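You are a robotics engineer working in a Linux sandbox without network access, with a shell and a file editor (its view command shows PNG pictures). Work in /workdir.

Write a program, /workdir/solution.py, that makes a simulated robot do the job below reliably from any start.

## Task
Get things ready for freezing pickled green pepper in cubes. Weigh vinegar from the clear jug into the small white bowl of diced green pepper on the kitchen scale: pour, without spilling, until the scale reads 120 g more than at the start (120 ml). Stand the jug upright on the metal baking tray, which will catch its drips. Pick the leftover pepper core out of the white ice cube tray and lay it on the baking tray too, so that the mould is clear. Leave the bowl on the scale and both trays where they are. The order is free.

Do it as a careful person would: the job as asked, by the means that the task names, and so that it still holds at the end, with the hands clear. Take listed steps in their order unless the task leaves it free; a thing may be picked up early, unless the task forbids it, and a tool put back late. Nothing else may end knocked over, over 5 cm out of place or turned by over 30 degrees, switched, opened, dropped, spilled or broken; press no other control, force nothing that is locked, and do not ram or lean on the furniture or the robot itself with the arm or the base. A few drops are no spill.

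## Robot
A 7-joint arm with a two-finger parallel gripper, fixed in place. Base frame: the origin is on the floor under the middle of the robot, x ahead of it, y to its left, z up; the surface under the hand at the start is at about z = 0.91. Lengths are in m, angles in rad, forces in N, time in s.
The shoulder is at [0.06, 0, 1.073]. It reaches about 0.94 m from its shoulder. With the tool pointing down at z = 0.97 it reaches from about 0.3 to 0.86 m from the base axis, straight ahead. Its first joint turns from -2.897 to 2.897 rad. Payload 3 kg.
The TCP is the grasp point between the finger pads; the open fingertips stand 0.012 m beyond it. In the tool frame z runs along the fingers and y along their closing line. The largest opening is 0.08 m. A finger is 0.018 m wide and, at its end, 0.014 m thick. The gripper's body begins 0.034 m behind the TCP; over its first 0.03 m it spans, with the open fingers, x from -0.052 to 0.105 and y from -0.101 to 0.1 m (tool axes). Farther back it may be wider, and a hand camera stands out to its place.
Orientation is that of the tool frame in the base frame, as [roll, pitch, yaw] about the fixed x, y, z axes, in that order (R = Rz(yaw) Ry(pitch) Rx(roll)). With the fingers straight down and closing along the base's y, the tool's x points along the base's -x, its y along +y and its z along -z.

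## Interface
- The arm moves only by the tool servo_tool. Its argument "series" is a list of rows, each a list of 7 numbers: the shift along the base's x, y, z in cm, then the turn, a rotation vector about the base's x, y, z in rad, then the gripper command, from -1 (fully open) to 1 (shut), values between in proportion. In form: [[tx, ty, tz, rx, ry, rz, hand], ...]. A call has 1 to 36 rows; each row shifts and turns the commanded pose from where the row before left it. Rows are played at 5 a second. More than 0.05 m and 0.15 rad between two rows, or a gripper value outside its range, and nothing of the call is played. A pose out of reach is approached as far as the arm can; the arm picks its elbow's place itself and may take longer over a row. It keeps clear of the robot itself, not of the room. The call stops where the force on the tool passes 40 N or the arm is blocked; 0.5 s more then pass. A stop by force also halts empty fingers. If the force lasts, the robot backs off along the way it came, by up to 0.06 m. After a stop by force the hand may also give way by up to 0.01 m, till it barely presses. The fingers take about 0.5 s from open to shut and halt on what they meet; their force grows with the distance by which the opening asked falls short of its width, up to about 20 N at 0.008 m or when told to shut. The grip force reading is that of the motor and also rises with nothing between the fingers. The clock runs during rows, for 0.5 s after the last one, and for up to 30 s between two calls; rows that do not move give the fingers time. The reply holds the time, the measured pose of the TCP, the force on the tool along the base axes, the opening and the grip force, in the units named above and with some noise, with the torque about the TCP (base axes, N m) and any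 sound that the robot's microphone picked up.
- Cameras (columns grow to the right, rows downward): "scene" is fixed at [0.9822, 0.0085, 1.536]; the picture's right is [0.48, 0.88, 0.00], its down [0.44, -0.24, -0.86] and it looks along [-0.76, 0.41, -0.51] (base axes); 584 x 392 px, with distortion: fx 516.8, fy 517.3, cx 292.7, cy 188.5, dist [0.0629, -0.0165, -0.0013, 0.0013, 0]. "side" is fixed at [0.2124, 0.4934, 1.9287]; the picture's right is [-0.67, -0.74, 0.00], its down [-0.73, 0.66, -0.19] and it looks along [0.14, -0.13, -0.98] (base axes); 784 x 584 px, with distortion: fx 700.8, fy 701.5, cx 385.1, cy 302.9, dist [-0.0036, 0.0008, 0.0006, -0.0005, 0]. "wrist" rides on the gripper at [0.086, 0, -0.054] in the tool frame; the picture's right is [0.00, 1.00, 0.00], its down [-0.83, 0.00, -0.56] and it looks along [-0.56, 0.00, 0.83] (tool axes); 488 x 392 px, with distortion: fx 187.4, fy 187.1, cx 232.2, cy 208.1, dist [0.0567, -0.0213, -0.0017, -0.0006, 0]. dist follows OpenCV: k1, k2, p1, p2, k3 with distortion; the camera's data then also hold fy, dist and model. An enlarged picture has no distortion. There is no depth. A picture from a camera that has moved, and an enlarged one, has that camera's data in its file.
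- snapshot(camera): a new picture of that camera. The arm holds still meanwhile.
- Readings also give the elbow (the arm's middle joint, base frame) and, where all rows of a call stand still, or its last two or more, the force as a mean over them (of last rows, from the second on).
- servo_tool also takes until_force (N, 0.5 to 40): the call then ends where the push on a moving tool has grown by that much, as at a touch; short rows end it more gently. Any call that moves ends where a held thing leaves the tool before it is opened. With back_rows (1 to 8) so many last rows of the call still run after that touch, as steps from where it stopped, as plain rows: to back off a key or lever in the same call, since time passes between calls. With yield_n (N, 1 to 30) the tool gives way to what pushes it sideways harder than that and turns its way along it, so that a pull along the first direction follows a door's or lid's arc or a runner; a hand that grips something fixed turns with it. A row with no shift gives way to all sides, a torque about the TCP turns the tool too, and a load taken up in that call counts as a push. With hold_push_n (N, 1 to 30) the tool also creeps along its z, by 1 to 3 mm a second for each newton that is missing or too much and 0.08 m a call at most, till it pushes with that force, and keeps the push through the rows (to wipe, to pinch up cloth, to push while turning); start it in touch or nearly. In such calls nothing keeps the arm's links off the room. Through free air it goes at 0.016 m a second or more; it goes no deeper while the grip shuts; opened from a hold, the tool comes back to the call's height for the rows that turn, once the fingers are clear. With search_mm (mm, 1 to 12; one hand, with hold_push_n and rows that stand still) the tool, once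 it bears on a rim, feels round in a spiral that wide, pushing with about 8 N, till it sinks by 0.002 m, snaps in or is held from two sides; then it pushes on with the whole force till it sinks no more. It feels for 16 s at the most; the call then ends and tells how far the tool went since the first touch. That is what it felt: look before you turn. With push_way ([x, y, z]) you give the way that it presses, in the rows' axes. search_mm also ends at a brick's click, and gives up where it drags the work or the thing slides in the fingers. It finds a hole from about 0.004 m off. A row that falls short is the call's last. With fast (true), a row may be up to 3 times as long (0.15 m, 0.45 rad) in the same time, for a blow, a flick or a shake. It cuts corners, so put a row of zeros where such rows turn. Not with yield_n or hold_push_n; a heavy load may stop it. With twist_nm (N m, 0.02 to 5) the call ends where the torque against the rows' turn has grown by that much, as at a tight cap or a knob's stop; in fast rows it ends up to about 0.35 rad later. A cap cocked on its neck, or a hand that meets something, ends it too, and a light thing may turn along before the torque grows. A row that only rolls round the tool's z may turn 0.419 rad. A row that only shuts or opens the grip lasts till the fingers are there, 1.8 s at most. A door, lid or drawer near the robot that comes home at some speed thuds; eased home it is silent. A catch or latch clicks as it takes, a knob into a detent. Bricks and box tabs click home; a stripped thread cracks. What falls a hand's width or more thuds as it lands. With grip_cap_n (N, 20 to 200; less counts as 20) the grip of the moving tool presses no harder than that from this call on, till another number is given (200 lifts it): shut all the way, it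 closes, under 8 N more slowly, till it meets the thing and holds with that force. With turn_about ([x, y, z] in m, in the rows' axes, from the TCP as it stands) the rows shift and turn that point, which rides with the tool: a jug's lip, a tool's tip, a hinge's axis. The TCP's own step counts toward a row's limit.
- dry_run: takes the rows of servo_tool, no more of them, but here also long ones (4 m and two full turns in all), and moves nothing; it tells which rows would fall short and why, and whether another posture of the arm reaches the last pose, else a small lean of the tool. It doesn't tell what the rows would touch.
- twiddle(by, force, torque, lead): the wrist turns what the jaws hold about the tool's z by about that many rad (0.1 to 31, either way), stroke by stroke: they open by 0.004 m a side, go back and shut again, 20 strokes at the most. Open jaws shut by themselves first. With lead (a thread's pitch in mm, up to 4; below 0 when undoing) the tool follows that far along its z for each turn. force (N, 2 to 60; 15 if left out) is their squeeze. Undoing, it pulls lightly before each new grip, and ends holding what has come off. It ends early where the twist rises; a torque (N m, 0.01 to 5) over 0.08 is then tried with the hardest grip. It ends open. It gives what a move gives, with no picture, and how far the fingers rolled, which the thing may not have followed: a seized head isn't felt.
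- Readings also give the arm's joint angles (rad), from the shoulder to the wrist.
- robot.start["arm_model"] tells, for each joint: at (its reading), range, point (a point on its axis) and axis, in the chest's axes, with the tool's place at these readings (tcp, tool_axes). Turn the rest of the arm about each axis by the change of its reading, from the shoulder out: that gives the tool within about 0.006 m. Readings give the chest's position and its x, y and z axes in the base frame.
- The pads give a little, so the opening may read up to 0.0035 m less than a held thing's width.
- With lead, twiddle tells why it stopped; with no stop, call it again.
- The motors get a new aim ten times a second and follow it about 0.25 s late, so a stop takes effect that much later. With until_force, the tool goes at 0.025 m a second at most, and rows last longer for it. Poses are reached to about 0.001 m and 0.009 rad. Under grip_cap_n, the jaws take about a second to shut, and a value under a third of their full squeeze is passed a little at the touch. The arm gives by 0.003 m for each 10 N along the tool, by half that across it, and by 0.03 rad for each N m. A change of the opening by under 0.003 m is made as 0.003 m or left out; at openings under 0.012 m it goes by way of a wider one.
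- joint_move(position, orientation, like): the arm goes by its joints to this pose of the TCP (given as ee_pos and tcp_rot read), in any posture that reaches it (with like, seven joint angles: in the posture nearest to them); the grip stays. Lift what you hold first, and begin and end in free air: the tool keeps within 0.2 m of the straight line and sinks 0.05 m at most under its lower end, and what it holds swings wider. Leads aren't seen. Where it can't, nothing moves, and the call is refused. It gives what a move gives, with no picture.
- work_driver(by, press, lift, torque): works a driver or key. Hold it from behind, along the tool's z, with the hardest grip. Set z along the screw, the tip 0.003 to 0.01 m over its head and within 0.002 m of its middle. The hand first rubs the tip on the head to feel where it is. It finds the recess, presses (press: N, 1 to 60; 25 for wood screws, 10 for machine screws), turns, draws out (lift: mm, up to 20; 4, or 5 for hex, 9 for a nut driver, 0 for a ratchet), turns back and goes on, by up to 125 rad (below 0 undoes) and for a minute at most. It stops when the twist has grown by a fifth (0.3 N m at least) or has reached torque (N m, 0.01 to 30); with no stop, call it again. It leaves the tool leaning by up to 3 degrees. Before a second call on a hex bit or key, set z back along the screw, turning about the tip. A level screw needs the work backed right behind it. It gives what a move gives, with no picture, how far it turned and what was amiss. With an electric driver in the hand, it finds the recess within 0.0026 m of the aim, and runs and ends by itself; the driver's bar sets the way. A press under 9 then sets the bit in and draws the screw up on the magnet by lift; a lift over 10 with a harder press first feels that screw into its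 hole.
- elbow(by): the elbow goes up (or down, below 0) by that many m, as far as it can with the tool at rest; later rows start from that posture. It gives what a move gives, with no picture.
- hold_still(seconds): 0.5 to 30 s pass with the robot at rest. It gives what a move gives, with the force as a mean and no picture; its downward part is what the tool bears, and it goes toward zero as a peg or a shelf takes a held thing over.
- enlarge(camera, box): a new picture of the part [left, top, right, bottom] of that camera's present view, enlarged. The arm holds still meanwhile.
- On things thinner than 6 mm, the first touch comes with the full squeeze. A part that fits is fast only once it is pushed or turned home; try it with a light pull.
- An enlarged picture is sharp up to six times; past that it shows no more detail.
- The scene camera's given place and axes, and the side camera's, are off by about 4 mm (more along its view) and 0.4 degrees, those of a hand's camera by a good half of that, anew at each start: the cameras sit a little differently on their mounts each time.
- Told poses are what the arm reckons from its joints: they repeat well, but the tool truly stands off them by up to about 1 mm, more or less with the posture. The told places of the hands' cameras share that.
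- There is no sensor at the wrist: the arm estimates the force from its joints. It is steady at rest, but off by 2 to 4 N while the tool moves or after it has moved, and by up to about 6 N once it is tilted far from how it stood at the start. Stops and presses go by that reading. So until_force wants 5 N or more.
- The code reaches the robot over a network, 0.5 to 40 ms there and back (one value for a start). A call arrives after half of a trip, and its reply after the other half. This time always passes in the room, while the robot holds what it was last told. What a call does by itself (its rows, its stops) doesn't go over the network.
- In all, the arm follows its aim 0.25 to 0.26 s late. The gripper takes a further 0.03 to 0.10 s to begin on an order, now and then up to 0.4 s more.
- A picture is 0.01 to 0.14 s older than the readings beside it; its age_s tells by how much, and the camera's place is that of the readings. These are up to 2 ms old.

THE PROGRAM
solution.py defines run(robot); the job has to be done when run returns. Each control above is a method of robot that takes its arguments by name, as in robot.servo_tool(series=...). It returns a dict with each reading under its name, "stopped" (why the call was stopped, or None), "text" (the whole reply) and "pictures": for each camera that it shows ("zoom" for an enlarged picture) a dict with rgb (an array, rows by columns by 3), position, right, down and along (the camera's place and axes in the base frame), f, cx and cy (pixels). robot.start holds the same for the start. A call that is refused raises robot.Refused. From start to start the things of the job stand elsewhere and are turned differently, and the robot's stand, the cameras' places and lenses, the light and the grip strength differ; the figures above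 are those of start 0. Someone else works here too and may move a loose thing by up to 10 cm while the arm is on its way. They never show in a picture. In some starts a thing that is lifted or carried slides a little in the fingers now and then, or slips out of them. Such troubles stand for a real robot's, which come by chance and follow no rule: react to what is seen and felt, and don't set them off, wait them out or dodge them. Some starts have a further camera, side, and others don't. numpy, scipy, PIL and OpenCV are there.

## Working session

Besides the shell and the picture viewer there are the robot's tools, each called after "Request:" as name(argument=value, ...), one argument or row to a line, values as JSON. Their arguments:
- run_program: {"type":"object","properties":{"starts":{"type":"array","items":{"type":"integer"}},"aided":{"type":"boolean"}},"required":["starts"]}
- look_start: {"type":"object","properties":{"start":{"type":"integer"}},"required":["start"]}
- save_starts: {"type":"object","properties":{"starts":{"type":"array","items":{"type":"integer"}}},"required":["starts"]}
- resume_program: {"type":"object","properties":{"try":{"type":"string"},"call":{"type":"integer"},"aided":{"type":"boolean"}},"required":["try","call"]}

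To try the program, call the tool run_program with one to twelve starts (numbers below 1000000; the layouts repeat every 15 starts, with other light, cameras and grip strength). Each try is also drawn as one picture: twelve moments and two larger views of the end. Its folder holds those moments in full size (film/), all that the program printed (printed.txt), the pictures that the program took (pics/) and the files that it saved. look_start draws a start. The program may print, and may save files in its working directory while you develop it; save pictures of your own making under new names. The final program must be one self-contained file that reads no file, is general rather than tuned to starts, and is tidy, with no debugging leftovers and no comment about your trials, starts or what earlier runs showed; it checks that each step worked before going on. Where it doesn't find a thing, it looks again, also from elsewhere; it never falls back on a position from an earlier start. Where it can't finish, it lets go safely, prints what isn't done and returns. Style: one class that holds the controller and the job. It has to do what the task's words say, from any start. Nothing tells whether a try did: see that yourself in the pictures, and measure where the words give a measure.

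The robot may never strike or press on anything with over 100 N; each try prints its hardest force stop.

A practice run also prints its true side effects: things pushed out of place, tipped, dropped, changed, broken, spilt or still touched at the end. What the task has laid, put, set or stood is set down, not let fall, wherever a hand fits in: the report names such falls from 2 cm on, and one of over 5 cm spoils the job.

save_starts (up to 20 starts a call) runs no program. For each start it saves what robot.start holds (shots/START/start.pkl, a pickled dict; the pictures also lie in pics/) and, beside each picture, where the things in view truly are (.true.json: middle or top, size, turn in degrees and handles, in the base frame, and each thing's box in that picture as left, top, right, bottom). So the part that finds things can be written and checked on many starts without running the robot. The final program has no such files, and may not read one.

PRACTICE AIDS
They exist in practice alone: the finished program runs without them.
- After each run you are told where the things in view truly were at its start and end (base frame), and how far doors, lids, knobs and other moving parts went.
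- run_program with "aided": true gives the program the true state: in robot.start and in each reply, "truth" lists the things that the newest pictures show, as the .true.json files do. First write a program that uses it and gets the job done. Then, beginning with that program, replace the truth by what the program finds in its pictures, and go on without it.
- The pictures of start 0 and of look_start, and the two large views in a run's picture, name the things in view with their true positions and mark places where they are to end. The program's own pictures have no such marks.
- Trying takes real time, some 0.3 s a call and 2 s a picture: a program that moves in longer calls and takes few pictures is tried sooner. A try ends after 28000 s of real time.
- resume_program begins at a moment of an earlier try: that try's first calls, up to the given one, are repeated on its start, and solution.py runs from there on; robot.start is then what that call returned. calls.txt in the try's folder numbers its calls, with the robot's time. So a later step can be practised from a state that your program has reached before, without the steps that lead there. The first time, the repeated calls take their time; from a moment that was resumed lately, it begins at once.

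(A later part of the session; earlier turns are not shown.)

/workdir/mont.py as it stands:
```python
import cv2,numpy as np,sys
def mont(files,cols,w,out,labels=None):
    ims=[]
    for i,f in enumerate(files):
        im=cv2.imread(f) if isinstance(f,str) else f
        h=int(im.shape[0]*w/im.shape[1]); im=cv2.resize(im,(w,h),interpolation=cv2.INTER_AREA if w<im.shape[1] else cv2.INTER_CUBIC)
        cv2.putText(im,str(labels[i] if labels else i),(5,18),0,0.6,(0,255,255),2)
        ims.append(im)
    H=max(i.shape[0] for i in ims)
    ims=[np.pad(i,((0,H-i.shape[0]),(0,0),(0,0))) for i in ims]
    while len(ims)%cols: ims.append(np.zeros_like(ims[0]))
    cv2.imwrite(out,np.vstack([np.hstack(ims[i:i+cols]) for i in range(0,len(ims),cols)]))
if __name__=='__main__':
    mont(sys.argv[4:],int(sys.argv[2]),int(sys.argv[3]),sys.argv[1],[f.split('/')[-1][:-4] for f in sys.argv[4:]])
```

```bash
cd /workdir && sed -n 420,860p sol.py
```

```text
        """The matches of a thing in a close-up of what lies around a place."""
        outline = np.hstack(SHAPES[name][0])
        picture = self.close_up(camera, place, outline[0, 0, 2], np.abs(plan(outline)).max() + 0.7 * reach)
        return self.matches(name, [picture], place, reach, heading)

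    def update(self, name, **options):
        """Looks for a thing around the place where it was last seen; tells whether it is there."""
        return self.accept(name, self.sightings(name, self.places[name], **options))

    def find_again(self, name):
        """Finds a thing anew without moving the arm. A far camera is believed only if it shows a real move."""
        known = self.places[name]
        for camera in self.camera_order():
            if self.update(name, camera=camera):
                if camera != "wrist" and abs(self.places[name] - known) < 0.015:
                    self.places[name] = known
                return
        raise RuntimeError(f"no camera shows the {name}")

    def shows_vinegar(self, place):
        """Whether the hand's camera sees something brown at the bottom of a jug that stands there."""
        picture = self.snapshot("wrist")
        red, _, blue = np.median(top_view(picture, square(place, 0.02, 0.002), 0.02)[0], (0, 1))
        tint = np.median((picture["rgb"][..., 0] + 1.0) / (picture["rgb"][..., 2] + 1.0))
        return red > 1.35 * tint * blue

    def camera_order(self):
        return sorted(self.cameras, key=lambda camera: camera != "wrist")

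    def hover(self, place, height=TRAVEL):
        """Holds the open hand so that its camera looks down at a place from the robot's side."""
        self.opening = 0.08
        self.travel(self.sheltered(place), -self.headings["scale"], height)

    def middle(self):
        return (2 * self.places["tray"] + self.places["mould"] + self.places["scale"]) / 4

    def lookouts(self):
        """Takes the hand to one high place over the counter after another."""
        for offset in (-0.03 - 0.04j, 0.12 - 0.14j, 0.1 + 0.1j, -0.08 - 0.2j, -0.1 + 0.1j):
            self.hover(self.middle() + offset * self.headings["scale"], OVERVIEW)
            yield

    def locate(self, name):
        """Finds a thing from right above it: where it was last seen, or else where other views suggest."""
        def leads():
            if name in self.places:
                yield self.places[name]
            for _ in self.lookouts():
                pictures = [self.snapshot("scene"), self.snapshot("wrist")]
                yield from (place for _, place, _ in self.matches(name, pictures, self.middle(), 0.45)[:4])

        tried = []
        for place in leads():
            if any(abs(place - earlier) < 0.02 for earlier in tried):
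                continue
            tried.append(place)
            found = []
            for offset in (0, 0.07 + 0.07j, 0.07 - 0.07j):
                self.hover(place + offset * self.headings["scale"], TRAVEL if name == "jug" else TRAVEL + 0.06)
                if name == "jug" and not offset and not self.shows_vinegar(place):
                    break
                found += self.sightings(name, place)
                if any(fit > 0.4 for fit, _, _ in found):
                    break
            if self.accept(name, found):
                return
        raise RuntimeError(f"the {name} is not to be seen")

    def find_bottle(self):
        """Notes where the tall red bottle stands, which the hand has to keep away from."""
        places, votes = square(self.middle(), 0.6, 0.005), 0
        for picture in (*self.cameras.values(), *map(self.snapshot, self.cameras)):
            for height in np.arange(-0.095, 0.24, 0.01):
                view, seen = top_view(picture, places, height)
                weight = np.interp(height, (-0.05, 0, 0.1, 0.17, 0.19), (-1, 1, 1, 2, -2))
                votes = votes + weight * (is_red(view) & seen)
        votes = ndimage.gaussian_filter(votes, 2)
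        if votes.max() > 10:
            self.places["bottle"] = places.flat[votes.argmax()]

    def find_core(self, picture, near, reach):
        """The place and axis of a red collar that has a green stem by it, or None."""
        height = self.floor_at(near) + 0.018
        for _ in range(2):
            places = square(near, reach, 0.001)
            view, seen = top_view(picture, places, height)
            red = cv2.morphologyEx(np.uint8(is_red(view) & seen), cv2.MORPH_CLOSE, np.ones((5, 5)))
            green, collars = places[is_green(view) & seen], []
            for contour in cv2.findContours(red, cv2.RETR_EXTERNAL, cv2.CHAIN_APPROX_NONE)[0]:
                hull = cv2.moments(cv2.convexHull(contour))
                if 150 < hull["m00"] < 2600:
                    place = places[0, 0] + 0.001 * complex(hull["m10"], hull["m01"]) / hull["m00"]
                    across = np.sqrt(complex(hull["mu20"] - hull["mu02"], 2 * hull["mu11"]) + 1e-9)
                    collars.append((np.sum(np.abs(green - place) < 0.04), place, 1j * unit(across)))
            stem, near, axis = max(collars, key=lambda collar: collar[0], default=(0, 0, 0))
            if stem < 25:
                return None
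            height, reach = self.floor_at(near) + 0.018, 0.06
        self.places["core"] = near
        return near, axis

    def locate_core(self):
        """Finds the core from right above it, and returns its place and axis."""
        def leads():
            yield self.places.get("core", self.places["mould"])
            for _ in self.lookouts():
                for camera in self.camera_order():
                    found = self.find_core(self.snapshot(camera), self.middle(), 0.5)
                    if found:
                        yield found[0]

        for place in leads():
            for _ in range(3):
                self.hover(place + 0.06 * self.headings["scale"])
                found = self.find_core(self.close_up("wrist", place, MOULD_TOP, 0.17), place, 0.2)
                if not found:
                    break
                if abs(found[0] - place) < 0.04:
                    return found
                place = found[0]
        raise RuntimeError("the core is not to be seen")

    def read_digits(self, picture):
        """The number of grams that the display shows, or None."""
        facing = self.headings["scale"]
        for count, spacing in ((3, 0.0111), (2, 0.012), (1, 0.012)):
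            places = square(self.places["scale"] + facing * DISPLAY, 0.052, spacing / 24, -1j * facing)
            ink = -cv2.GaussianBlur(top_view(picture, places, SCALE_TOP)[0].mean(-1)[::-1], (0, 0), 0.8)
            *digits, letter = (cv2.matchTemplate(ink, glyph, cv2.TM_CCOEFF_NORMED) for glyph in GLYPHS)
            letter[:11] = letter[:, :len(letter) // 2] = 0
            row, column = np.unravel_index(letter.argmax(), letter.shape)
            cells = np.array([[fits[row - 11:row - 4, max(left - 3, 0):max(left + 4, 1)].max() for fits in digits]
                              for left in column - 36 - 24 * np.arange(count + 1)])
            if letter.max() > 0.7 and cells[:-1].max(1).min() > 0.75 and cells[-1].max() < 0.6:
                return int(cells[:-1].argmax(1) @ 10 ** np.arange(count))
        return None

    def read_scale(self):
        """The first reading that a camera gives and that agrees with the last one, or None."""
        for camera in self.camera_order():
            display = self.places["scale"] + self.headings["scale"] * DISPLAY
            grams = self.read_digits(self.close_up(camera, display, SCALE_TOP, 0.05))
            if grams is not None and (self.grams is None or -15 < grams - self.grams < 45):
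                return grams
        return None

    def settle(self):
        """Waits till the scale reads the same twice."""
        last = None
        for attempt in range(8):
            self.state = self.robot.hold_still(seconds=0.5)
            grams = self.read_scale()
            if grams is None and attempt % 2:
                self.find_again("scale")
            if grams is not None and last is not None and abs(grams - last) <= attempt // 3:
                self.grams = grams
                return
            last = grams
        raise RuntimeError("the scale gives no steady reading")

    def survey(self):
        """Finds the scale and the trays, first roughly and then from close by."""
        pictures = list(self.cameras.values())
        for bearing in (0, -25, 25, -50, None):
            for name in {"scale", "mould", "tray"} - set(self.places):
                self.accept(name, [match for picture in pictures
                                   for match in self.matches(name, [picture], self.shoulder + 0.2, 0.85)])
            if len(self.places) == 3:
                break
            if bearing is None:
                raise RuntimeError("the scale or a tray is not to be seen")
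            self.move(point(self.shoulder + 0.32 * spin(bearing), OVERVIEW), until_force=10)
            pictures = [self.snapshot(camera) for camera in self.cameras]
        next(self.lookouts())
        for name in [name for name in ("scale", "mould", "tray") if not self.update(name)]:
            self.locate(name)
        self.places["bowl"] = self.places["scale"] + 0.02 * self.headings["scale"]
        self.accept("jug", self.matches("jug", [self.snapshot("scene"), self.snapshot("wrist")], self.middle(), 0.45))

    # The core

    def core_spot(self, heading):
        """A place at an end of the tray, not so near the shoulder that the elbow must swing out, nor near the jug."""
        x, y = combinations(np.linspace(-0.085, 0.085, 18), np.linspace(-0.03, 0.03, 7)).T
        spots = self.places["tray"] + self.headings["tray"] * (x + 1j * y)
        cramped = np.maximum(0.335 - abs(spots - self.shoulder), 0)
        crowded = np.maximum(0.11 - self.gap_to("jug", spots, heading), 0)
        awkward = 0.3 * abs(y) - abs(x) + 0.02 * abs(spots - self.places["mould"])
        return spots[np.argmin(20 * cramped + 5 * crowded + awkward)]

    def jug_spot(self):
        """The place on the tray at the other end from the core."""
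        spots = self.places["tray"] + self.headings["tray"] * np.array([-0.06, 0.06])
        return spots[np.argmax(abs(spots - self.places.get("core", self.shoulder)))]

    def pick_core(self):
        place, axis = self.locate_core()
        heading = axis * np.copysign(1, (axis / -self.headings["scale"]).real)
        height = self.floor_at(place) + 0.018
        self.opening = 0.064
        self.travel(place, heading, height + 0.07)
        found = self.find_core(self.close_up("wrist", place, height, 0.06), place, 0.06)
        if not found or abs(found[0] - place) > 0.015:
            raise RuntimeError("the core has moved")
        place = found[0]
        self.move(point(place, height + 0.04))
        self.descend(place, height)
        # The core is soft: close in small steps, and stop at the first firm touch.
        self.opening = 0.053
        while self.state["gripper_force"] < 5 and self.opening > 0.015:
            self.set_opening(self.opening - 0.0032)
        self.held = "core"
        self.move(point(place, CARRY_CORE), speed=0.05)
        if not self.holds_something():
            raise RuntimeError("the core did not come up")

    def holds_something(self):
        return self.state["width"] > max(self.opening + 0.0008, 0.012) and self.state["gripper_force"] > 2

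    def lay_core(self):
        spot = self.core_spot(plan(self.pose()[1][:, 0]))
        self.move(point(spot, CARRY_CORE), speed=0.12)
        self.move(point(spot, TRAY_FLOOR + 0.042), speed=0.08)
        if not self.holds_something():
            raise RuntimeError("the core slipped out")
        self.places["core"] = spot
        self.release_here(TRAY_FLOOR + 0.016)

    def release_here(self, lowest):
        """Lowers the hand till what it holds touches down, and opens it."""
        self.move(point(plan(self.pose()[0]), lowest), speed=0.02, until_force=5)
        self.set_opening(0.064)
        self.held = None
        self.rise()

    def core_is_on_tray(self):
        place, _ = self.locate_core()
        self.update("tray")
        return self.lies_on("tray", place, 0.24, 0.15) and abs(place - self.jug_spot()) > 0.1

    def clear_mould(self):
        self.find_again("tray")
        self.pick_core()
        self.lay_core()
        if not self.core_is_on_tray():
            raise RuntimeError("the core lies off the tray")

    # The jug

    def handle_pose(self, turn=1):
        """The place and heading of the hand on the jug's handle, were the jug turned by so much."""
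        spout = self.headings["jug"] * turn
        return self.places["jug"] + spout * HANDLE[0], spout

    def rim_pose(self, bearing, side, turn=1):
        """The same for a pinch on its rim, at a bearing from the spout."""
        outward = self.headings["jug"] * spin(bearing) * turn
        return self.places["jug"] + 0.057 * outward, side * outward

    def come_to_jug(self, pose_of, opening, height):
        """Brings the fingers around a part of the jug, after a last look at it from close by."""
        self.opening = opening
        self.travel(*pose_of(), OVER_JUG)
        if not self.update("jug", reach=0.012, heading=self.headings["jug"]):
            raise RuntimeError("the jug has moved")
        place, heading = pose_of()
        self.move(point(place, 0.168), frame(heading))
        self.descend(place, self.floor_at(self.places["jug"]) + height)

    def turn_jug(self):
        """Takes the jug by its rim and turns it till the hand can get at its handle."""
        choices = []
        for bearing, side, angle in combinations(np.r_[-130:-49:20, 50:131:20], (-1, 1), np.arange(-180, 181, 15)):
            path = [self.rim_pose(bearing, 1j * side, turn) for turn in spin(np.linspace(0, angle, 7))]
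            handle = self.handle_pose(spin(angle))
            rolls = np.diff([self.wrist_angle(*pose) for pose in path])
            if abs(angle) > 20 and np.abs(rolls).max() < 1 and all(self.has_room(*pose) for pose in (*path, handle)):
                stretch = max(abs(place - self.shoulder) for place, _ in path) + abs(handle[0] - self.shoulder)
                later_turn = self.wrist_angle(self.staging_place(), self.pouring_heading()) - self.wrist_angle(*handle)
                choices.append((stretch + 0.02 * (abs(np.radians(angle)) + abs(later_turn)), bearing, 1j * side, angle))
        for _, bearing, side, angle in sorted(choices, key=lambda choice: choice[0])[:40]:
            if all(self.reaches(*self.rim_pose(bearing, side, turn), OVER_JUG, 0.127) for turn in (1, spin(angle))):
                break
        else:
            raise RuntimeError("the jug stands where the hand cannot take it")
        self.come_to_jug(lambda: self.rim_pose(bearing, side), 0.036, 0.127)
        self.set_opening(0, grip_cap_n=200)
        if self.state["width"] < 0.001:
            raise RuntimeError("the fingers missed the jug's rim")
        position = self.pose()[0]
        self.move(position + 0.012 * UP, speed=0.03)
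        axis = point(self.places["jug"], position[2] - COUNTER) - position
        self.play(self.steps(np.zeros(3), UP * np.radians(angle), 1, 0.4), turn_about=axis.tolist())
        self.move(point(plan(self.pose()[0]), position[2] - COUNTER), speed=0.02)
        self.set_opening(0.036)

    def grip_jug(self):
        self.locate("jug")
        self.find_bottle()
        for turns_left in (2, 1, 0):
            if self.has_room(*self.handle_pose()) and self.reaches(*self.handle_pose(), CARRY_JUG, HANDLE[2]):
                break
            if not turns_left:
                raise RuntimeError("the jug's handle is out of reach")
            self.turn_jug()
            self.locate("jug")
        self.come_to_jug(self.handle_pose, 0.052, HANDLE[2])
        self.set_opening(0, grip_cap_n=20)
        if not 0.017 < self.state["width"] < 0.026:
            raise RuntimeError("the fingers missed the jug's handle")
        self.held, self.hold, self.fresh_hold = "jug", np.zeros(4), None

    def jug_points(self, points, holds, axes):
        """Where points of the held jug are from the TCP, for each of the holds."""
        pitch, ahead, above, beside = np.moveaxis(holds, -1, 0).reshape(4, *holds.shape[:-1], *[1] * (points.ndim - 1))
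        x, y, z = np.moveaxis(points - HANDLE, -1, 0)
        cos, sin = np.cos(np.radians(pitch)), np.sin(np.radians(pitch))
        return np.stack([cos * x + sin * z + ahead, y + beside, cos * z - sin * x + above], -1) @ axes.T

    def measure_hold(self, pitch, leeway):
        """Fits the jug's rim in the hand camera's picture, expecting about this pitch; tells whether it showed."""
        if not self.holds_something():
            raise RuntimeError("the jug slipped out")
        position, axes = self.pose()
        expected = np.r_[pitch, self.hold[1:]]
        extremes = expected + np.outer((-leeway, leeway), (1, 0, 0, 0))
        picture = self.enlarge("wrist", position + self.jug_points(JUG_RIM * [1.25, 1.25, 1], extremes, axes))
        rough, fine = (edge_gauge(picture, position - 0.06 * axes[:, 2], tolerance) for tolerance in (0.0012, 0.0005))

        def rim_at(holds):
            return position + self.jug_points(JUG_RIM, holds, axes)

        slack = np.arange(-0.006, 0.007, 0.003) if self.fresh_hold is None else np.array([-0.002, 0, 0.002])
        holds = expected + combinations(np.arange(-leeway, leeway + 1, 1.5), slack, np.arange(-0.012, 0.007, 0.003), slack)
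        ratings = rough(rim_at(holds)).mean(-1)
        seeds = [part[ratings[part].argmax()] for part in np.array_split(np.arange(len(holds)), 5)]
        holds = np.array([climb(fine, rim_at, holds[seed], (0.8, 0.0015, 0.0015, 0.0015)) for seed in seeds])
        fits = [overall_fit(ratings) for ratings in fine(rim_at(holds))]
        if max(fits) > 0.22:
            self.hold = holds[np.argmax(fits)]
        return max(fits) > 0.22

    def check_hold(self):
        """Follows the jug in the fingers, and calls for a new grip before it slides out."""
        if self.measure_hold(self.hold[0], 9) and self.fresh_hold[2] - self.hold[2] > 0.011:
            raise RuntimeError("the jug is sliding out of the fingers")

    def jug_offset(self, local, axes, pitch=None):
        """From the TCP to a point of the jug. A fresh hold has a known height, which shows the camera's error."""
        error = 0 if self.fresh_hold is None else np.clip(self.fresh_hold[2] + 0.003, -0.006, 0.006)
        hold = np.array([self.hold[0] if pitch is None else pitch, self.hold[1], self.hold[2] - error, 0])
        return self.jug_points(local, hold, axes)

    def pouring_heading(self):
        """Across the arm and along the display, so that the jug does not hide it."""
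        return unit(self.places["bowl"] - 0.11j * self.headings["scale"] - self.shoulder) * spin(80)

    def staging_place(self):
        return self.places["bowl"] + self.pouring_heading() * (-0.25 + 0.11j)

    def lift_jug(self):
        """Lifts the jug, which pivots in the light grip, and lets it settle at a pitch that suits pouring."""
        position, axes = self.pose()
        lip = self.places["jug"] + self.headings["jug"] * LIP[0]
        nearest = min(abs(self.places.get(name, lip + 1) - lip) for name in ("bowl", "bottle"))
        ahead = np.clip(nearest - 0.08, 0, 0.05 if self.floor_at(self.places["jug"]) else 0.025)
        self.hold[0] = 35
        self.move(position + axes @ [ahead, 0, 0.035], speed=0.025)
        self.move(position + axes @ [ahead, 0, 0.075], speed=0.02)
        self.move(point(plan(self.pose()[0]), CARRY_JUG), speed=0.06)
        stage, heading = point(self.staging_place(), CARRY_JUG), self.pouring_heading()
        self.move(stage, speed=0.08)
        self.swing(stage, heading)
        lean = 32
        self.hold[0] += lean
        for _ in range(4):
            self.move(stage, frame(heading, -lean), turn_speed=0.2)
            if self.measure_hold(self.hold[0], 18) and self.hold[0] > 66:
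                self.fresh_hold = self.hold.copy()
                self.set_opening(0, grip_cap_n=200)
                return
            more = np.clip(71 - self.hold[0], 3, 12)
            lean, self.hold[0] = lean + more, self.hold[0] + more
        raise RuntimeError("the jug does not hang as it should")

    def pouring_pose(self, pitch):
        """The pose, at a pitch of the hand, with the lip over the bowl and the jug's belly clear of its rim."""
        heading, tilt = self.pouring_heading(), np.radians(pitch + self.hold[0])
        axes = frame(heading, pitch, -10)
        lip = point(self.places["bowl"] - 0.015 * heading, BOWL_RIM + 0.02 + 0.045 / np.tan(min(tilt, 1.4)))
        return lip - self.jug_offset(LIP, axes), axes

    def come_to_bowl(self):
        self.find_again("bowl")
        self.pitch = 45 - self.hold[0]
        position, axes = self.pouring_pose(self.pitch)
        self.move(point(plan(self.pose()[0]), position[2] - COUNTER), axes, 0.08, 0.2)
        self.move(position, speed=0.08)
        self.check_hold()
        self.update("bowl")
        self.pitch = self.brink - 5 - self.hold[0]
        self.aim = self.pouring_pose(self.pitch)
        self.move(*self.aim, 0.08, 0.2)

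    def tilt_by(self, degrees):
        """Tilts the jug about its lip, from the last aim so that the noise of the readings stays out of the flow."""
        self.pitch += degrees
        (start, start_axes), self.aim = self.aim, self.pouring_pose(self.pitch)
        self.play(self.steps(self.aim[0] - start, Rotation.from_matrix(self.aim[1] @ start_axes.T).as_rotvec(), 0.1, 0.4))

    def pour_portion(self):
        """Pours most of what is missing, or the last of it, steering the flow by the display."""
        first, clock, flow = self.grams, self.state["clock"], 0.0
        reserve = 24 if self.goal - first > 35 else 0.5
        for count in range(1, 80):
            missing = self.goal - self.grams
            if missing <= reserve + 0.6 * flow or self.pitch + self.hold[0] > 100:
                break
            wanted = np.clip(missing / 5, 1.2, 8)
            flowing = self.grams > first + 1
            self.tilt_by(max(0.045 * wanted + 0.1 * (wanted - flow), -1) if flowing else np.clip(missing / 50, 0.3, 2))
            grams = self.read_scale()
            if grams is None:
                break
            flow += 0.45 * ((grams - self.grams) / (self.state["clock"] - clock) - flow)
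            self.grams, clock = grams, self.state["clock"]
            if flowing:
                self.brink = self.pitch + self.hold[0]
            if count % 8 == 0 and missing > 40:
                self.check_hold()

    def pour(self):
        """Pours in portions, since the scale reads true only once the vinegar has come to rest."""
        self.come_to_bowl()
        for _ in range(8):
            self.pour_portion()
            self.tilt_by(-5)
            self.settle()
            if self.grams >= self.goal - 1:
                return
```

```bash
cd /workdir && sed -n 860,1400p sol.py
```

```text
                return
            if self.pitch + self.hold[0] > 94:
                break
            self.check_hold()
            self.tilt_by(4)
        raise RuntimeError("too little vinegar came out")

    def stand_jug(self):
        """Carries the jug to the tray, sets the front of its base down and draws it upright over that edge."""
        if self.aim:
            self.move(*self.pouring_pose(45 - self.hold[0]), 0.1, 0.4)
            self.aim = None
        heading, lean = unit(plan(self.pose()[1][:, 1])) / 1j, max(self.hold[0] - 34, 0)
        axes = frame(heading, -lean)
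        level = max(self.pose()[0][2] - COUNTER, CARRY_JUG)
        self.move(point(plan(self.pose()[0]), level), speed=0.06)
        self.move(point(self.staging_place(), level), speed=0.08)
        self.move(None, axes, turn_speed=0.25)
        self.find_again("tray")
        self.find_core(self.close_up("wrist", self.places["tray"], TRAY_FLOOR, 0.17), self.places["tray"], 0.17)
        spot = self.jug_spot()
        shares = np.linspace(1, 0, 19)
        toes = point(spot + (TOE[0] + 0.015 * shares) * heading, TRAY_FLOOR - 0.001 + 0.005 * shares)
        self.move(toes[0] + 0.046 * UP - self.jug_offset(TOE, axes), speed=0.08)
        self.set_opening(0, grip_cap_n=20)
        self.measure_hold(self.hold[0], 12)
        pitches = lean + shares * (self.hold[0] - lean)
        path = [toe - self.jug_offset(TOE, axes, pitch) for toe, pitch in zip(toes, pitches)]
        self.move(path[0], speed=0.04)
        self.play([self.row(shift) for shift in np.diff(path, axis=0)])
        self.places["jug"], self.headings["jug"] = spot, heading
        self.set_opening(0.06)
        self.held = None
        self.move(self.pose()[0] + 0.07 * axes[:, 2], speed=0.08)
        self.rise()

    def jug_is_on_tray(self):
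        self.locate("jug")
        self.update("tray")
        return self.lies_on("tray", self.places["jug"], 0.175, 0.085)

    def weigh_vinegar(self):
        self.hover(self.places["scale"] - 0.1 * self.headings["scale"])
        self.find_again("scale")
        self.settle()
        self.goal = self.goal or self.grams + AMOUNT
        thirsty = self.grams < self.goal - 2
        if thirsty or not self.jug_is_on_tray():
            self.grip_jug()
            self.lift_jug()
            if thirsty:
                self.pour()
            self.stand_jug()
            if not self.jug_is_on_tray():
                raise RuntimeError("the jug stands off the tray")

    # The job

    def let_go(self):
        """Sets down whatever the hand still holds, and draws the hand back."""
        if self.held == "jug" and self.holds_something():
            try:
                self.stand_jug()
            except RuntimeError:
                self.move(point(self.staging_place(), CARRY_JUG), speed=0.05, until_force=10)
                self.release_here(HANDLE[2])
        elif self.held == "core" and self.holds_something():
            self.release_here(0.016)
        self.held = self.aim = None
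        self.set_opening(max(self.opening, 0.045))
        self.rise()

    def attempt(self, step, tries):
        """Runs a step till it works; returns its last trouble if it never does."""
        for _ in range(tries):
            try:
                step()
                return None
            except (RuntimeError, self.robot.Refused) as error:
                trouble = error
            try:
                self.let_go()
            except (RuntimeError, self.robot.Refused):
                pass
        return trouble

    def run(self):
        trouble = self.attempt(self.survey, 1)
        if trouble:
            print(f"Nothing is done: {trouble}.")
            return
        trouble = self.attempt(self.clear_mould, 6)
        if trouble:
            print(f"Not done: the core is not laid on the baking tray ({trouble}).")
        trouble = self.attempt(self.weigh_vinegar, 6)
        if trouble:
            print(f"Not done: weighing the vinegar and standing the jug on the baking tray ({trouble}).")
        if self.goal:
            print(f"The scale reads {self.grams - self.goal + AMOUNT} g more than at the start.")


def run(robot):
    Job(robot).run()
```

```bash
cd /workdir && cat aid.py; cat show.sh; cat t_view.py; cat logs.py; ls; ls runs | tail -30
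```

```text
import pickle, traceback, time
cx=lambda t: complex(*t['centre'][:2]); hd=lambda t: np.exp(1j*np.radians(t['yaw']))
class Spy:
    def __init__(s,r):
        s.r=r; s.start=r.start; s.T={}; s.n=0; s.fresh=set(); s.Refused=r.Refused; s.clock=0; s.take(r.start); s.lastpics=[]; s.qs=[]
    def take(s,rep):
        s.clock=rep.get('clock',s.clock)
        if 'truth' in rep: s.fresh={t['name'] for t in rep['truth']}
        for t in rep.get('truth',[]):
            old=s.T.get(t['name']); k='centre' if 'centre' in t else 'top'
            if old and k in old and t['name'] not in('measuring jug','red pepper core','green pepper chunk') and np.linalg.norm(np.subtract(old[k],t[k]))>0.004: print('  MOVED',t['name'],s.n,old[k],t[k])
            s.T[t['name']]=t
    def __getattr__(s,k):
        f=getattr(s.r,k)
        if not callable(f): return f
        def g(**a):
            try: rep=f(**a)
            except s.r.Refused as e: print('  REFUSED',k,e); raise
            s.n+=1
            if k!='dry_run':
                s.take(rep)
                if k in('enlarge','snapshot'): s.lastpics=list(rep['pictures'].values())
                known=('clock','ee_pos','tcp_rot','force','moment','width','gripper_force','joint angles','elbow','chest position','chest axes','mean force',"joints allow a turn about the tool's z of")
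                x=[l for l in rep['text'].split('\n') if l.split(':')[0] not in known and not l.startswith(('hardest press','stops so far'))]
                if k in('servo_tool','elbow'):
                    q=np.array(rep['joint angles']); s.qs.append(q)
                    if k=='elbow' or abs(np.sin(q[1:3]).prod())>0.3: print('  ELBOW',k,s.n,q.tolist(),rep['ee_pos'])
                    if k!='elbow' and any('lean' in l or 'thud' in l or 'out of reach' in l for l in x): print('  ALARM',s.n,x)
                if k in('servo_tool','hold_still') and (x or rep['stopped']): print('  !!',s.n,rep['clock'],str(rep['stopped'])[:80],[l[:150] for l in x if not l.startswith('stopped')],rep['ee_pos'],rep['force'],rep['joint angles'])
            elif not rep['text'].startswith('every'): print('  dry',rep['text'][:100])
            return rep
        return g
class Watched(Job):
    log=[]
    def keep(s,kind,pics,**k):
        s.log.append(dict(kind=kind,pics=pics,T=dict(s.robot.T),pose=s.pose(),clock=s.state['clock'],n=s.robot.n,hold=s.hold.copy(),places=dict(s.places),headings=dict(s.headings),**k))
    def say(s,*a): print(f'[{s.robot.n} {s.robot.clock:.0f}s]',*a)
    def true(s,name):
        T=s.robot.T; n={'scale':'small white bowl','bowl':'small white bowl','mould':'ice cube tray','tray':'baking tray','jug':'measuring jug'}[name]
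        if name=='tray' and 'tray' in T: return complex(*T['tray']['top'][:2]),hd(T['tray'])
        if n not in T: return None
        t=T[n]
        if name=='scale': f=hd(t)*-1j; return cx(t)-0.02*f,f
        if name=='jug': return cx(t)-0.0135*hd(t),-hd(t)
        return cx(t),hd(t)
    def matches(s,name,pictures,near,reach,heading=None):
        M=Job.matches(s,name,pictures,near,reach,heading); r=s.true(name); k=360/SHAPES[name][1]
        s.keep('find',pictures,name=name,near=near,reach=reach,true=r,heading=heading)
        s.say(' match',name,reach,[(round(float(m[0]),2),*((int(1000*abs(m[1]-r[0])),round(np.angle((m[2]/r[1])**k,deg=True)/k)) if r else (int(1000*abs(m[1]-near)),))) for m in M[:3]])
        return M
    def shows_vinegar(s,place):
        r=Job.shows_vinegar(s,place); t=s.true('jug'); s.say(' vinegar',r,t and int(1000*abs(t[0]-place))); return r
    def find_bottle(s):
        Job.find_bottle(s); s.say(' bottle',np.round((s.places.get('bottle',9)-s.places['bowl'])/s.headings['scale'],3))
    def find_core(s,picture,near,reach):
        r=Job.find_core(s,picture,near,reach); t=s.robot.T.get('red pepper core'); s.keep('core',[picture],near=near,reach=reach)
        s.say(' core',r and t and (np.round(1000*(r[0]-cx(t))/hd(t)),round(np.angle((r[1]/hd(t))**2,deg=True)/2)),t and (t['centre'],t['yaw'],t['tilt']), r is not None); return r
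    def true_hold(s):
        t=s.robot.T.get('measuring jug')
        if not t: return np.zeros(4)
        p,G=s.pose(); c=G.T@(t['centre']-p); h=G.T@(t['handles'][0]-p)
        d=c-h; pitch=np.degrees(np.arctan2(-d[2],d[0])-np.arctan2(0.0075,0.0805))
        cands=np.arange(-30,110,0.1); e=[abs(np.degrees(np.arccos((G@frame(pitch=a))[2,2].clip(-1,1)))-t['tilt'])+0.3*abs(a-pitch) for a in cands]; pitch=cands[np.argmin(e)]
        sh=c-frame(pitch=pitch)@[0.0795,0,-0.0435]
        return np.array([pitch,sh[0],sh[2],sh[1]])
    def measure_hold(s,pitch,leeway):
        before=s.hold.copy(); fresh=s.fresh_hold; r=Job.measure_hold(s,pitch,leeway); t=s.true_hold(); f=lambda h:np.round(h*[1,1e3,1e3,1e3],1).tolist()
        s.keep('hold',s.robot.lastpics,true=t,before=before,pitch=pitch,leeway=leeway,fresh=fresh)
        s.say(' hold',r,'exp',round(pitch,1),'got',f(s.hold),'true',f(t),'w',s.state['width']); return r
    def read_digits(s,picture):
        r=Job.read_digits(s,picture)
        if r is None: s.say(' unread'); s.keep('unread',[picture])
        else: print(f'{s.pitch+s.hold[0]:.1f}:{r}',end=' ')
        return r
    def attempt(s,step,tries):
        def watched():
            try: step()
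            except Exception as e: s.say('TROUBLE',repr(e),traceback.extract_tb(e.__traceback__)[-1].name,[f.name for f in traceback.extract_tb(e.__traceback__)][1:]); raise
        return Job.attempt(s,watched,tries)
def wrap(name):
    def f(s,*a,**k):
        print(); l=s.state; s.say(name,'p',l['ee_pos'],'w',l['width'],'g',l['gripper_force'],'F',l['force']); return getattr(Job,name)(s,*a,**k)
    setattr(Watched,name,f)
for n in 'survey pick_core lay_core release_here core_is_on_tray grip_jug turn_jug lift_jug come_to_bowl pour_portion settle stand_jug jug_is_on_tray let_go'.split(): wrap(n)
def run(robot):
    import io,contextlib
    buf=io.StringIO(); t0=time.process_time()
    with contextlib.redirect_stdout(buf):
        j=Watched(Spy(robot))
        try: j.run()
        except Exception: print(traceback.format_exc())
        print('cpu',time.process_time()-t0,'clock',j.robot.clock,'calls',j.robot.n,'qmin',np.min(j.robot.qs,0).round(2).tolist(),'qmax',np.max(j.robot.qs,0).round(2).tolist())
    open('out.txt','w').write(buf.getvalue())
    print('\n'.join(l[:200] for l in buf.getvalue().split('\n') if any(k in l for k in('TROUBLE','Error','Not done','Nothing','reads','MOVED','ELBOW','ALARM'))))
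    pickle.dump(j.log,open('log.pkl','wb'))
#!/bin/bash
sed "s/np.complex128//g; s/; the commanded pose is now the measured one//" runs/$1/out.txt | grep -v '^$' | cut -c1-${2:-210}
from logs import *
from sol import *
import sys
def draw(e,k=0):
    p=e['pics'][k]; im=gam(p['rgb'],0.8)[...,::-1].copy()
    if e['kind']=='find' and e['true'] and e['name']=='jug':
        c,d=e['true']; o=np.hstack(SHAPES['jug'][0])[0]; z=e['T']['measuring jug']['centre'][2]-0.982
        for q in project(p,point(c+plan(o)*d,o[:,2]+z))[::3]: cv2.circle(im,tuple(int(x) for x in q),1,(0,255,0),-1)
    f=f"v/{e['id'].split(':')[0]}_{e['n']}.png"; cv2.imwrite(f,im); return f
if __name__=='__main__':
    ns=[int(x) for x in sys.argv[2].split(',')]
    fs=[draw(e,-1) for e in load(sys.argv[1]) if e['n'] in ns]
    os.system(f'python3 mont.py v/m.png {sys.argv[3] if len(sys.argv)>3 else 4} 480 '+' '.join(fs))
from dev import *
def load(pat):
    out=[]
    for f in sorted(glob.glob(f'runs/{pat}/log.pkl')):
        for i,e in enumerate(pickle.load(open(f,'rb'))): e['id']=f.split('/')[1].replace('start','')+f':{i}'; out.append(e)
    return out
aid.py
aid_v1.py
base.py
dev.py
exp.py
exp_full.py
glyphs.py
glyphs2.py
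ik.py
logs.py
mont.py
old
ov.py
ov2.py
per.py
per2.py
pics
runs
shots
show.sh
simpour.py
sol.py
sol_v1.py
solution.py
start0
t_bot.py
t_coarse.py
t_fine.py
t_hold.py
t_jug.py
t_ocr.py
t_off.py
t_rep.py
t_tune.py
t_upd.py
t_view.py
t_wide.py
t_yaw.py
v
011_start1
012_start0
012_start14
013_start0
013_start14
014_start2
014_start3
014_start4
014_start5
014_start6
014_start7
015_start8
015_start9
016_start9
017_start9
018_start9
019_start9
020_start9
021_start1
021_start10
021_start11
021_start9
022_start10
022_start12
022_start13
022_start14
022_start15
022_start16
022_start17
022_start18
```

```bash
cd /workdir && ./show.sh 022_start18 200 | tail -90
```

```text
[0 0s]  match scale 0.85 [(0.78, 9, 0), (0.78, 9, 0), (0.47, 34, -180)]
[0 0s]  match tray 0.85 [(0.72, 6, 0), (0.72, 6, 0), (0.31, 187, -8)]
[0 0s]  match tray 0.85 [(0.75, 2, 0), (0.75, 2, 0), (0.42, 971, 79)]
[0 0s]  match tray 0.85 [(0.82, 8, 0), (0.82, 8, 0), (0.29, 330, -8)]
[4 11s]  match scale 0.12 [(0.67, 0, 0), (0.67, 0, 0), (0.31, 39, 180)]
[5 11s]  match mould 0.12 [(0.74, 1, 0), (0.74, 1, 0), (0.42, 34, 0)]
[6 11s]  match tray 0.12 [(0.85, 0, 0), (0.84, 0, 0), (0.23, 41, 0)]
[8 11s]  match jug 0.45 [(0.25, 206, 161), (0.23, 201, 83), (0.22, 88, 123)]
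[9 11s]  match tray 0.12 [(0.84, 0, 0), (0.83, 0, -1), (0.24, 43, -1)]
[9 11s] pick_core p [0.308, 0.3819, 1.2996] w 0.0801 g 0.0 F [-0.9, -0.7, 0.2]
[11 16s]  core ((4+1j), -6) ([0.147, 0.491, 0.958], -140.0, 21) True
[14 18s]  core ((3+1j), 28) ([0.147, 0.491, 0.958], -140.0, 21) True
[22 26s] lay_core p [0.1442, 0.4875, 0.9779] w 0.0395 g 10.1 F [-0.7, 1.1, -2.4]
[24 30s] release_here p [0.3667, 0.3854, 0.956] w 0.0395 g 9.3 F [0.0, -0.2, -0.2]
  !! 25 32.3 stopped in row 7: the force on the tool changed by as much as was asked; the com [] [0.3663, 0.3858, 0.9326] [-0.4, 0.0, -0.4] [0.625, 0.051, 0.272, 2.409, -0.016, 0.684, 0.325]
[28 36s] core_is_on_tray p [0.3659, 0.3849, 1.1898] w 0.0644 g 0.2 F [-0.5, 0.3, -2.1]
[31 38s]  core ((3+0j), 0) ([0.366, 0.385, 0.931], -142.0, 1) True
[32 38s]  match tray 0.12 [(0.68, 0, -1), (0.68, 0, -1), (0.26, 63, 89)]
[34 40s]  match scale 0.12 [(0.62, 1, 0), (0.62, 1, 0), (0.32, 38, 180)]
[34 40s] settle p [0.3357, 0.5684, 1.1898] w 0.0801 g 0.1 F [-1.8, 1.5, -1.3]
0.0:69 0.0:69 
[38 43s] grip_jug p [0.3356, 0.5684, 1.1898] w 0.0801 g 0.1 F [-1.9, 1.5, -1.3]
[41 48s]  vinegar False 206
[44 50s]  match jug 0.45 [(0.23, 247, -47), (0.22, 115, 8), (0.21, 241, 76)]
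[47 53s]  vinegar False 247
[50 55s]  vinegar False 115
[54 57s]  match jug 0.45 [(0.39, 2, -1), (0.39, 1, -1), (0.24, 122, 133)]
[57 60s]  vinegar True 2
[58 60s]  match jug 0.12 [(0.6, 2, -1), (0.6, 2, -1), (0.25, 170, 119)]
[61 60s]  bottle (0.077-0.349j)
[67 67s]  match jug 0.012 [(0.56, 1, 1)]
[70 73s] lift_jug p [0.5141, 0.4941, 1.0258] w 0.0221 g 16.5 F [-0.6, 0.3, 0.6]
[77 90s]  hold True exp 67.0 got [65.2, 4.1, -3.0, 2.3] true [64.7, 3.4, -5.9, -0.3] w 0.0221
[79 91s]  hold True exp 71.0 got [76.4, 3.0, -5.3, 3.0] true [76.0, 2.5, -6.3, -0.2] w 0.0218
[80 92s] come_to_bowl p [0.5098, 0.3948, 1.1421] w 0.0218 g 27.8 F [-2.5, 0.7, -3.8]
[81 92s]  match bowl 0.12 [(0.8, 5, 0), (0.19, 36, 0), (0.13, 49, 0)]
[84 96s]  hold True exp 76.4 got [82.7, 2.0, -11.6, 2.6] true [82.7, 1.6, -12.5, 0.4] w 0.0218
[85 96s]  match bowl 0.12 [(0.72, 3, 0), (0.24, 24, 0), (0.24, 26, 0)]
[86 97s] pour_portion p [0.5064, 0.5263, 1.168] w 0.0218 g 27.5 F [-3.4, 0.7, -5.6]
52.0:69 54.0:69 56.0:69 58.0:69 60.0:69 62.0:72 63.0:87 63.1:97 [103 103s]  hold True exp 82.7 got [82.9, 2.4, -10.9, 2.6] true [82.3, 1.0, -12.1, -0.1] w 0.0218
63.3:104 63.4:110 63.7:115 64.0:121 64.3:125 64.8:132 65.1:137 65.5:143 [120 109s]  hold True exp 82.9 got [82.4, 1.1, -13.9, 2.3] true [82.5, 1.1, -12.6, -0.6] w 0.0218
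65.4:149 65.8:155 66.0:161 
[127 112s] settle p [0.486, 0.5422, 1.1806] w 0.0218 g 28.1 F [-3.4, 2.4, -3.2]
[129 113s]  unread
61.0:160 61.0:172 [134 115s]  unread
61.0:172 [136 115s]  hold True exp 82.4 got [82.3, 1.0, -13.5, 2.5] true [82.8, 1.7, -12.4, 0.5] w 0.0218
[137 116s] pour_portion p [0.478, 0.5483, 1.184] w 0.0218 g 27.5 F [-2.8, 2.1, -3.5]
65.3:177 65.3:179 65.3:179 65.4:180 65.5:180 65.7:181 65.8:183 65.8:185 65.7:186 65.7:187 65.7:188 
[160 125s] settle p [0.486, 0.541, 1.1802] w 0.0218 g 27.3 F [-3.7, 1.6, -3.4]
[162 126s]  unread
60.7:189 60.7:189 
[165 127s] stand_jug p [0.4861, 0.5408, 1.1802] w 0.0218 g 27.8 F [-3.5, 1.6, -3.5]
  !! 166 128.6 stopped in row 4: the held thing left the tool; the commanded pose is now the me [] [0.5147, 0.5205, 1.1656] [-3.7, 1.4, 0.6] [0.394, 0.354, 0.365, 1.492, 0.572, 1.225, 1.319]
[166 129s] TROUBLE RuntimeError('stopped in row 4: the held thing left the tool') play ['weigh_vinegar', 'f', 'stand_jug', 'move', 'play']
[166 129s] let_go p [0.5147, 0.5205, 1.1656] w 0.0 g 21.9 F [-3.7, 1.4, 0.6]
[173 137s]  match scale 0.12 [(0.62, 1, 0), (0.62, 1, 0), (0.32, 38, 179)]
[173 137s] settle p [0.3342, 0.5694, 1.19] w 0.0801 g 0.0 F [-1.1, 0.9, -1.3]
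60.7:189 60.7:189 
[177 139s] jug_is_on_tray p [0.3345, 0.569, 1.1905] w 0.0801 g 0.0 F [-1.0, 0.9, -1.1]
[179 141s]  vinegar False 49
[183 144s]  match jug 0.45 [(0.22, 243, -54), (0.22, 116, 90), (0.21, 243, -54)]
[185 147s]  vinegar False 243
[188 149s]  vinegar True 116
[189 149s]  match jug 0.12 [(0.41, 1, 2), (0.41, 1, 2), (0.21, 145, 171)]
[190 149s]  match tray 0.12 [(0.11, 146, -33), (0.09, 153, -28), (0.08, 165, -14)]
[190 149s] grip_jug p [0.6184, 0.3874, 1.1898] w 0.0801 g 0.0 F [-1.1, 1.5, -0.4]
[192 151s]  vinegar True 1
[193 151s]  match jug 0.12 [(0.4, 0, 1), (0.4, 0, 1), (0.2, 141, -40)]
[195 152s]  match jug 0.12 [(0.4, 2, 2), (0.4, 2, 2), (0.21, 117, 3)]
[198 154s]  match jug 0.12 [(0.43, 1, 2), (0.43, 1, 2), (0.43, 1, 2)]
[201 154s]  bottle (0.078-0.354j)
[201 154s] turn_jug p [0.6049, 0.4087, 1.1907] w 0.0801 g 0.0 F [-2.0, -0.2, 0.4]
[207 161s]  match jug 0.012 [(0.29, 1, -1), (0.29, 1, -1)]
[218 175s]  vinegar True 6
[219 175s]  match jug 0.12 [(0.45, 1, 0), (0.45, 1, 0), (0.16, 157, 9)]
[223 181s]  match jug 0.012 [(0.37, 3, 1)]
[226 186s] lift_jug p [0.5163, 0.4253, 1.0265] w 0.0221 g 16.7 F [-1.6, 0.3, -0.1]
[233 204s]  hold True exp 67.0 got [55.7, 3.4, -0.8, 1.9] true [56.0, 5.0, -3.2, -0.1] w 0.0218
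[235 206s]  hold True exp 67.7 got [66.4, 4.5, -0.8, 1.5] true [65.8, 3.8, -4.0, -0.8] w 0.0221
[236 207s] stand_jug p [0.5083, 0.3926, 1.1414] w 0.0218 g 27.8 F [-4.1, 2.5, -1.5]
[238 209s]  match tray 0.12 [(0.64, 2, -1), (0.64, 2, -1), (0.64, 1, -1)]
[239 209s]  core None ([0.366, 0.385, 0.931], -142.0, 1) False
[242 214s]  hold True exp 66.4 got [74.4, 5.4, -2.6, 2.3] true [73.1, 3.2, -5.8, -0.5] w 0.0218
[248 226s] jug_is_on_tray p [0.3706, 0.1658, 1.1905] w 0.0599 g 0.1 F [0.2, -0.6, -1.8]
[250 228s]  vinegar True 0
[251 228s]  match jug 0.12 [(0.36, 0, 1), (0.29, 3, 3), (0.24, 166, 95)]
[253 230s]  match jug 0.12 [(0.5, 0, 0), (0.5, 0, 0), (0.19, 113, -28)]
[254 230s]  match tray 0.12 [(0.77, 0, 0), (0.77, 0, 0), (0.26, 58, -1)]
The scale reads 120 g more than at the start.
cpu 24.514736798 clock 229.8 calls 254 qmin [0.08, -0.7, 0.05, 1.16, -0.23, 0.68, -3.01] qmax [0.89, 0.55, 0.6, 2.64, 0.77, 1.73, 1.64]
```

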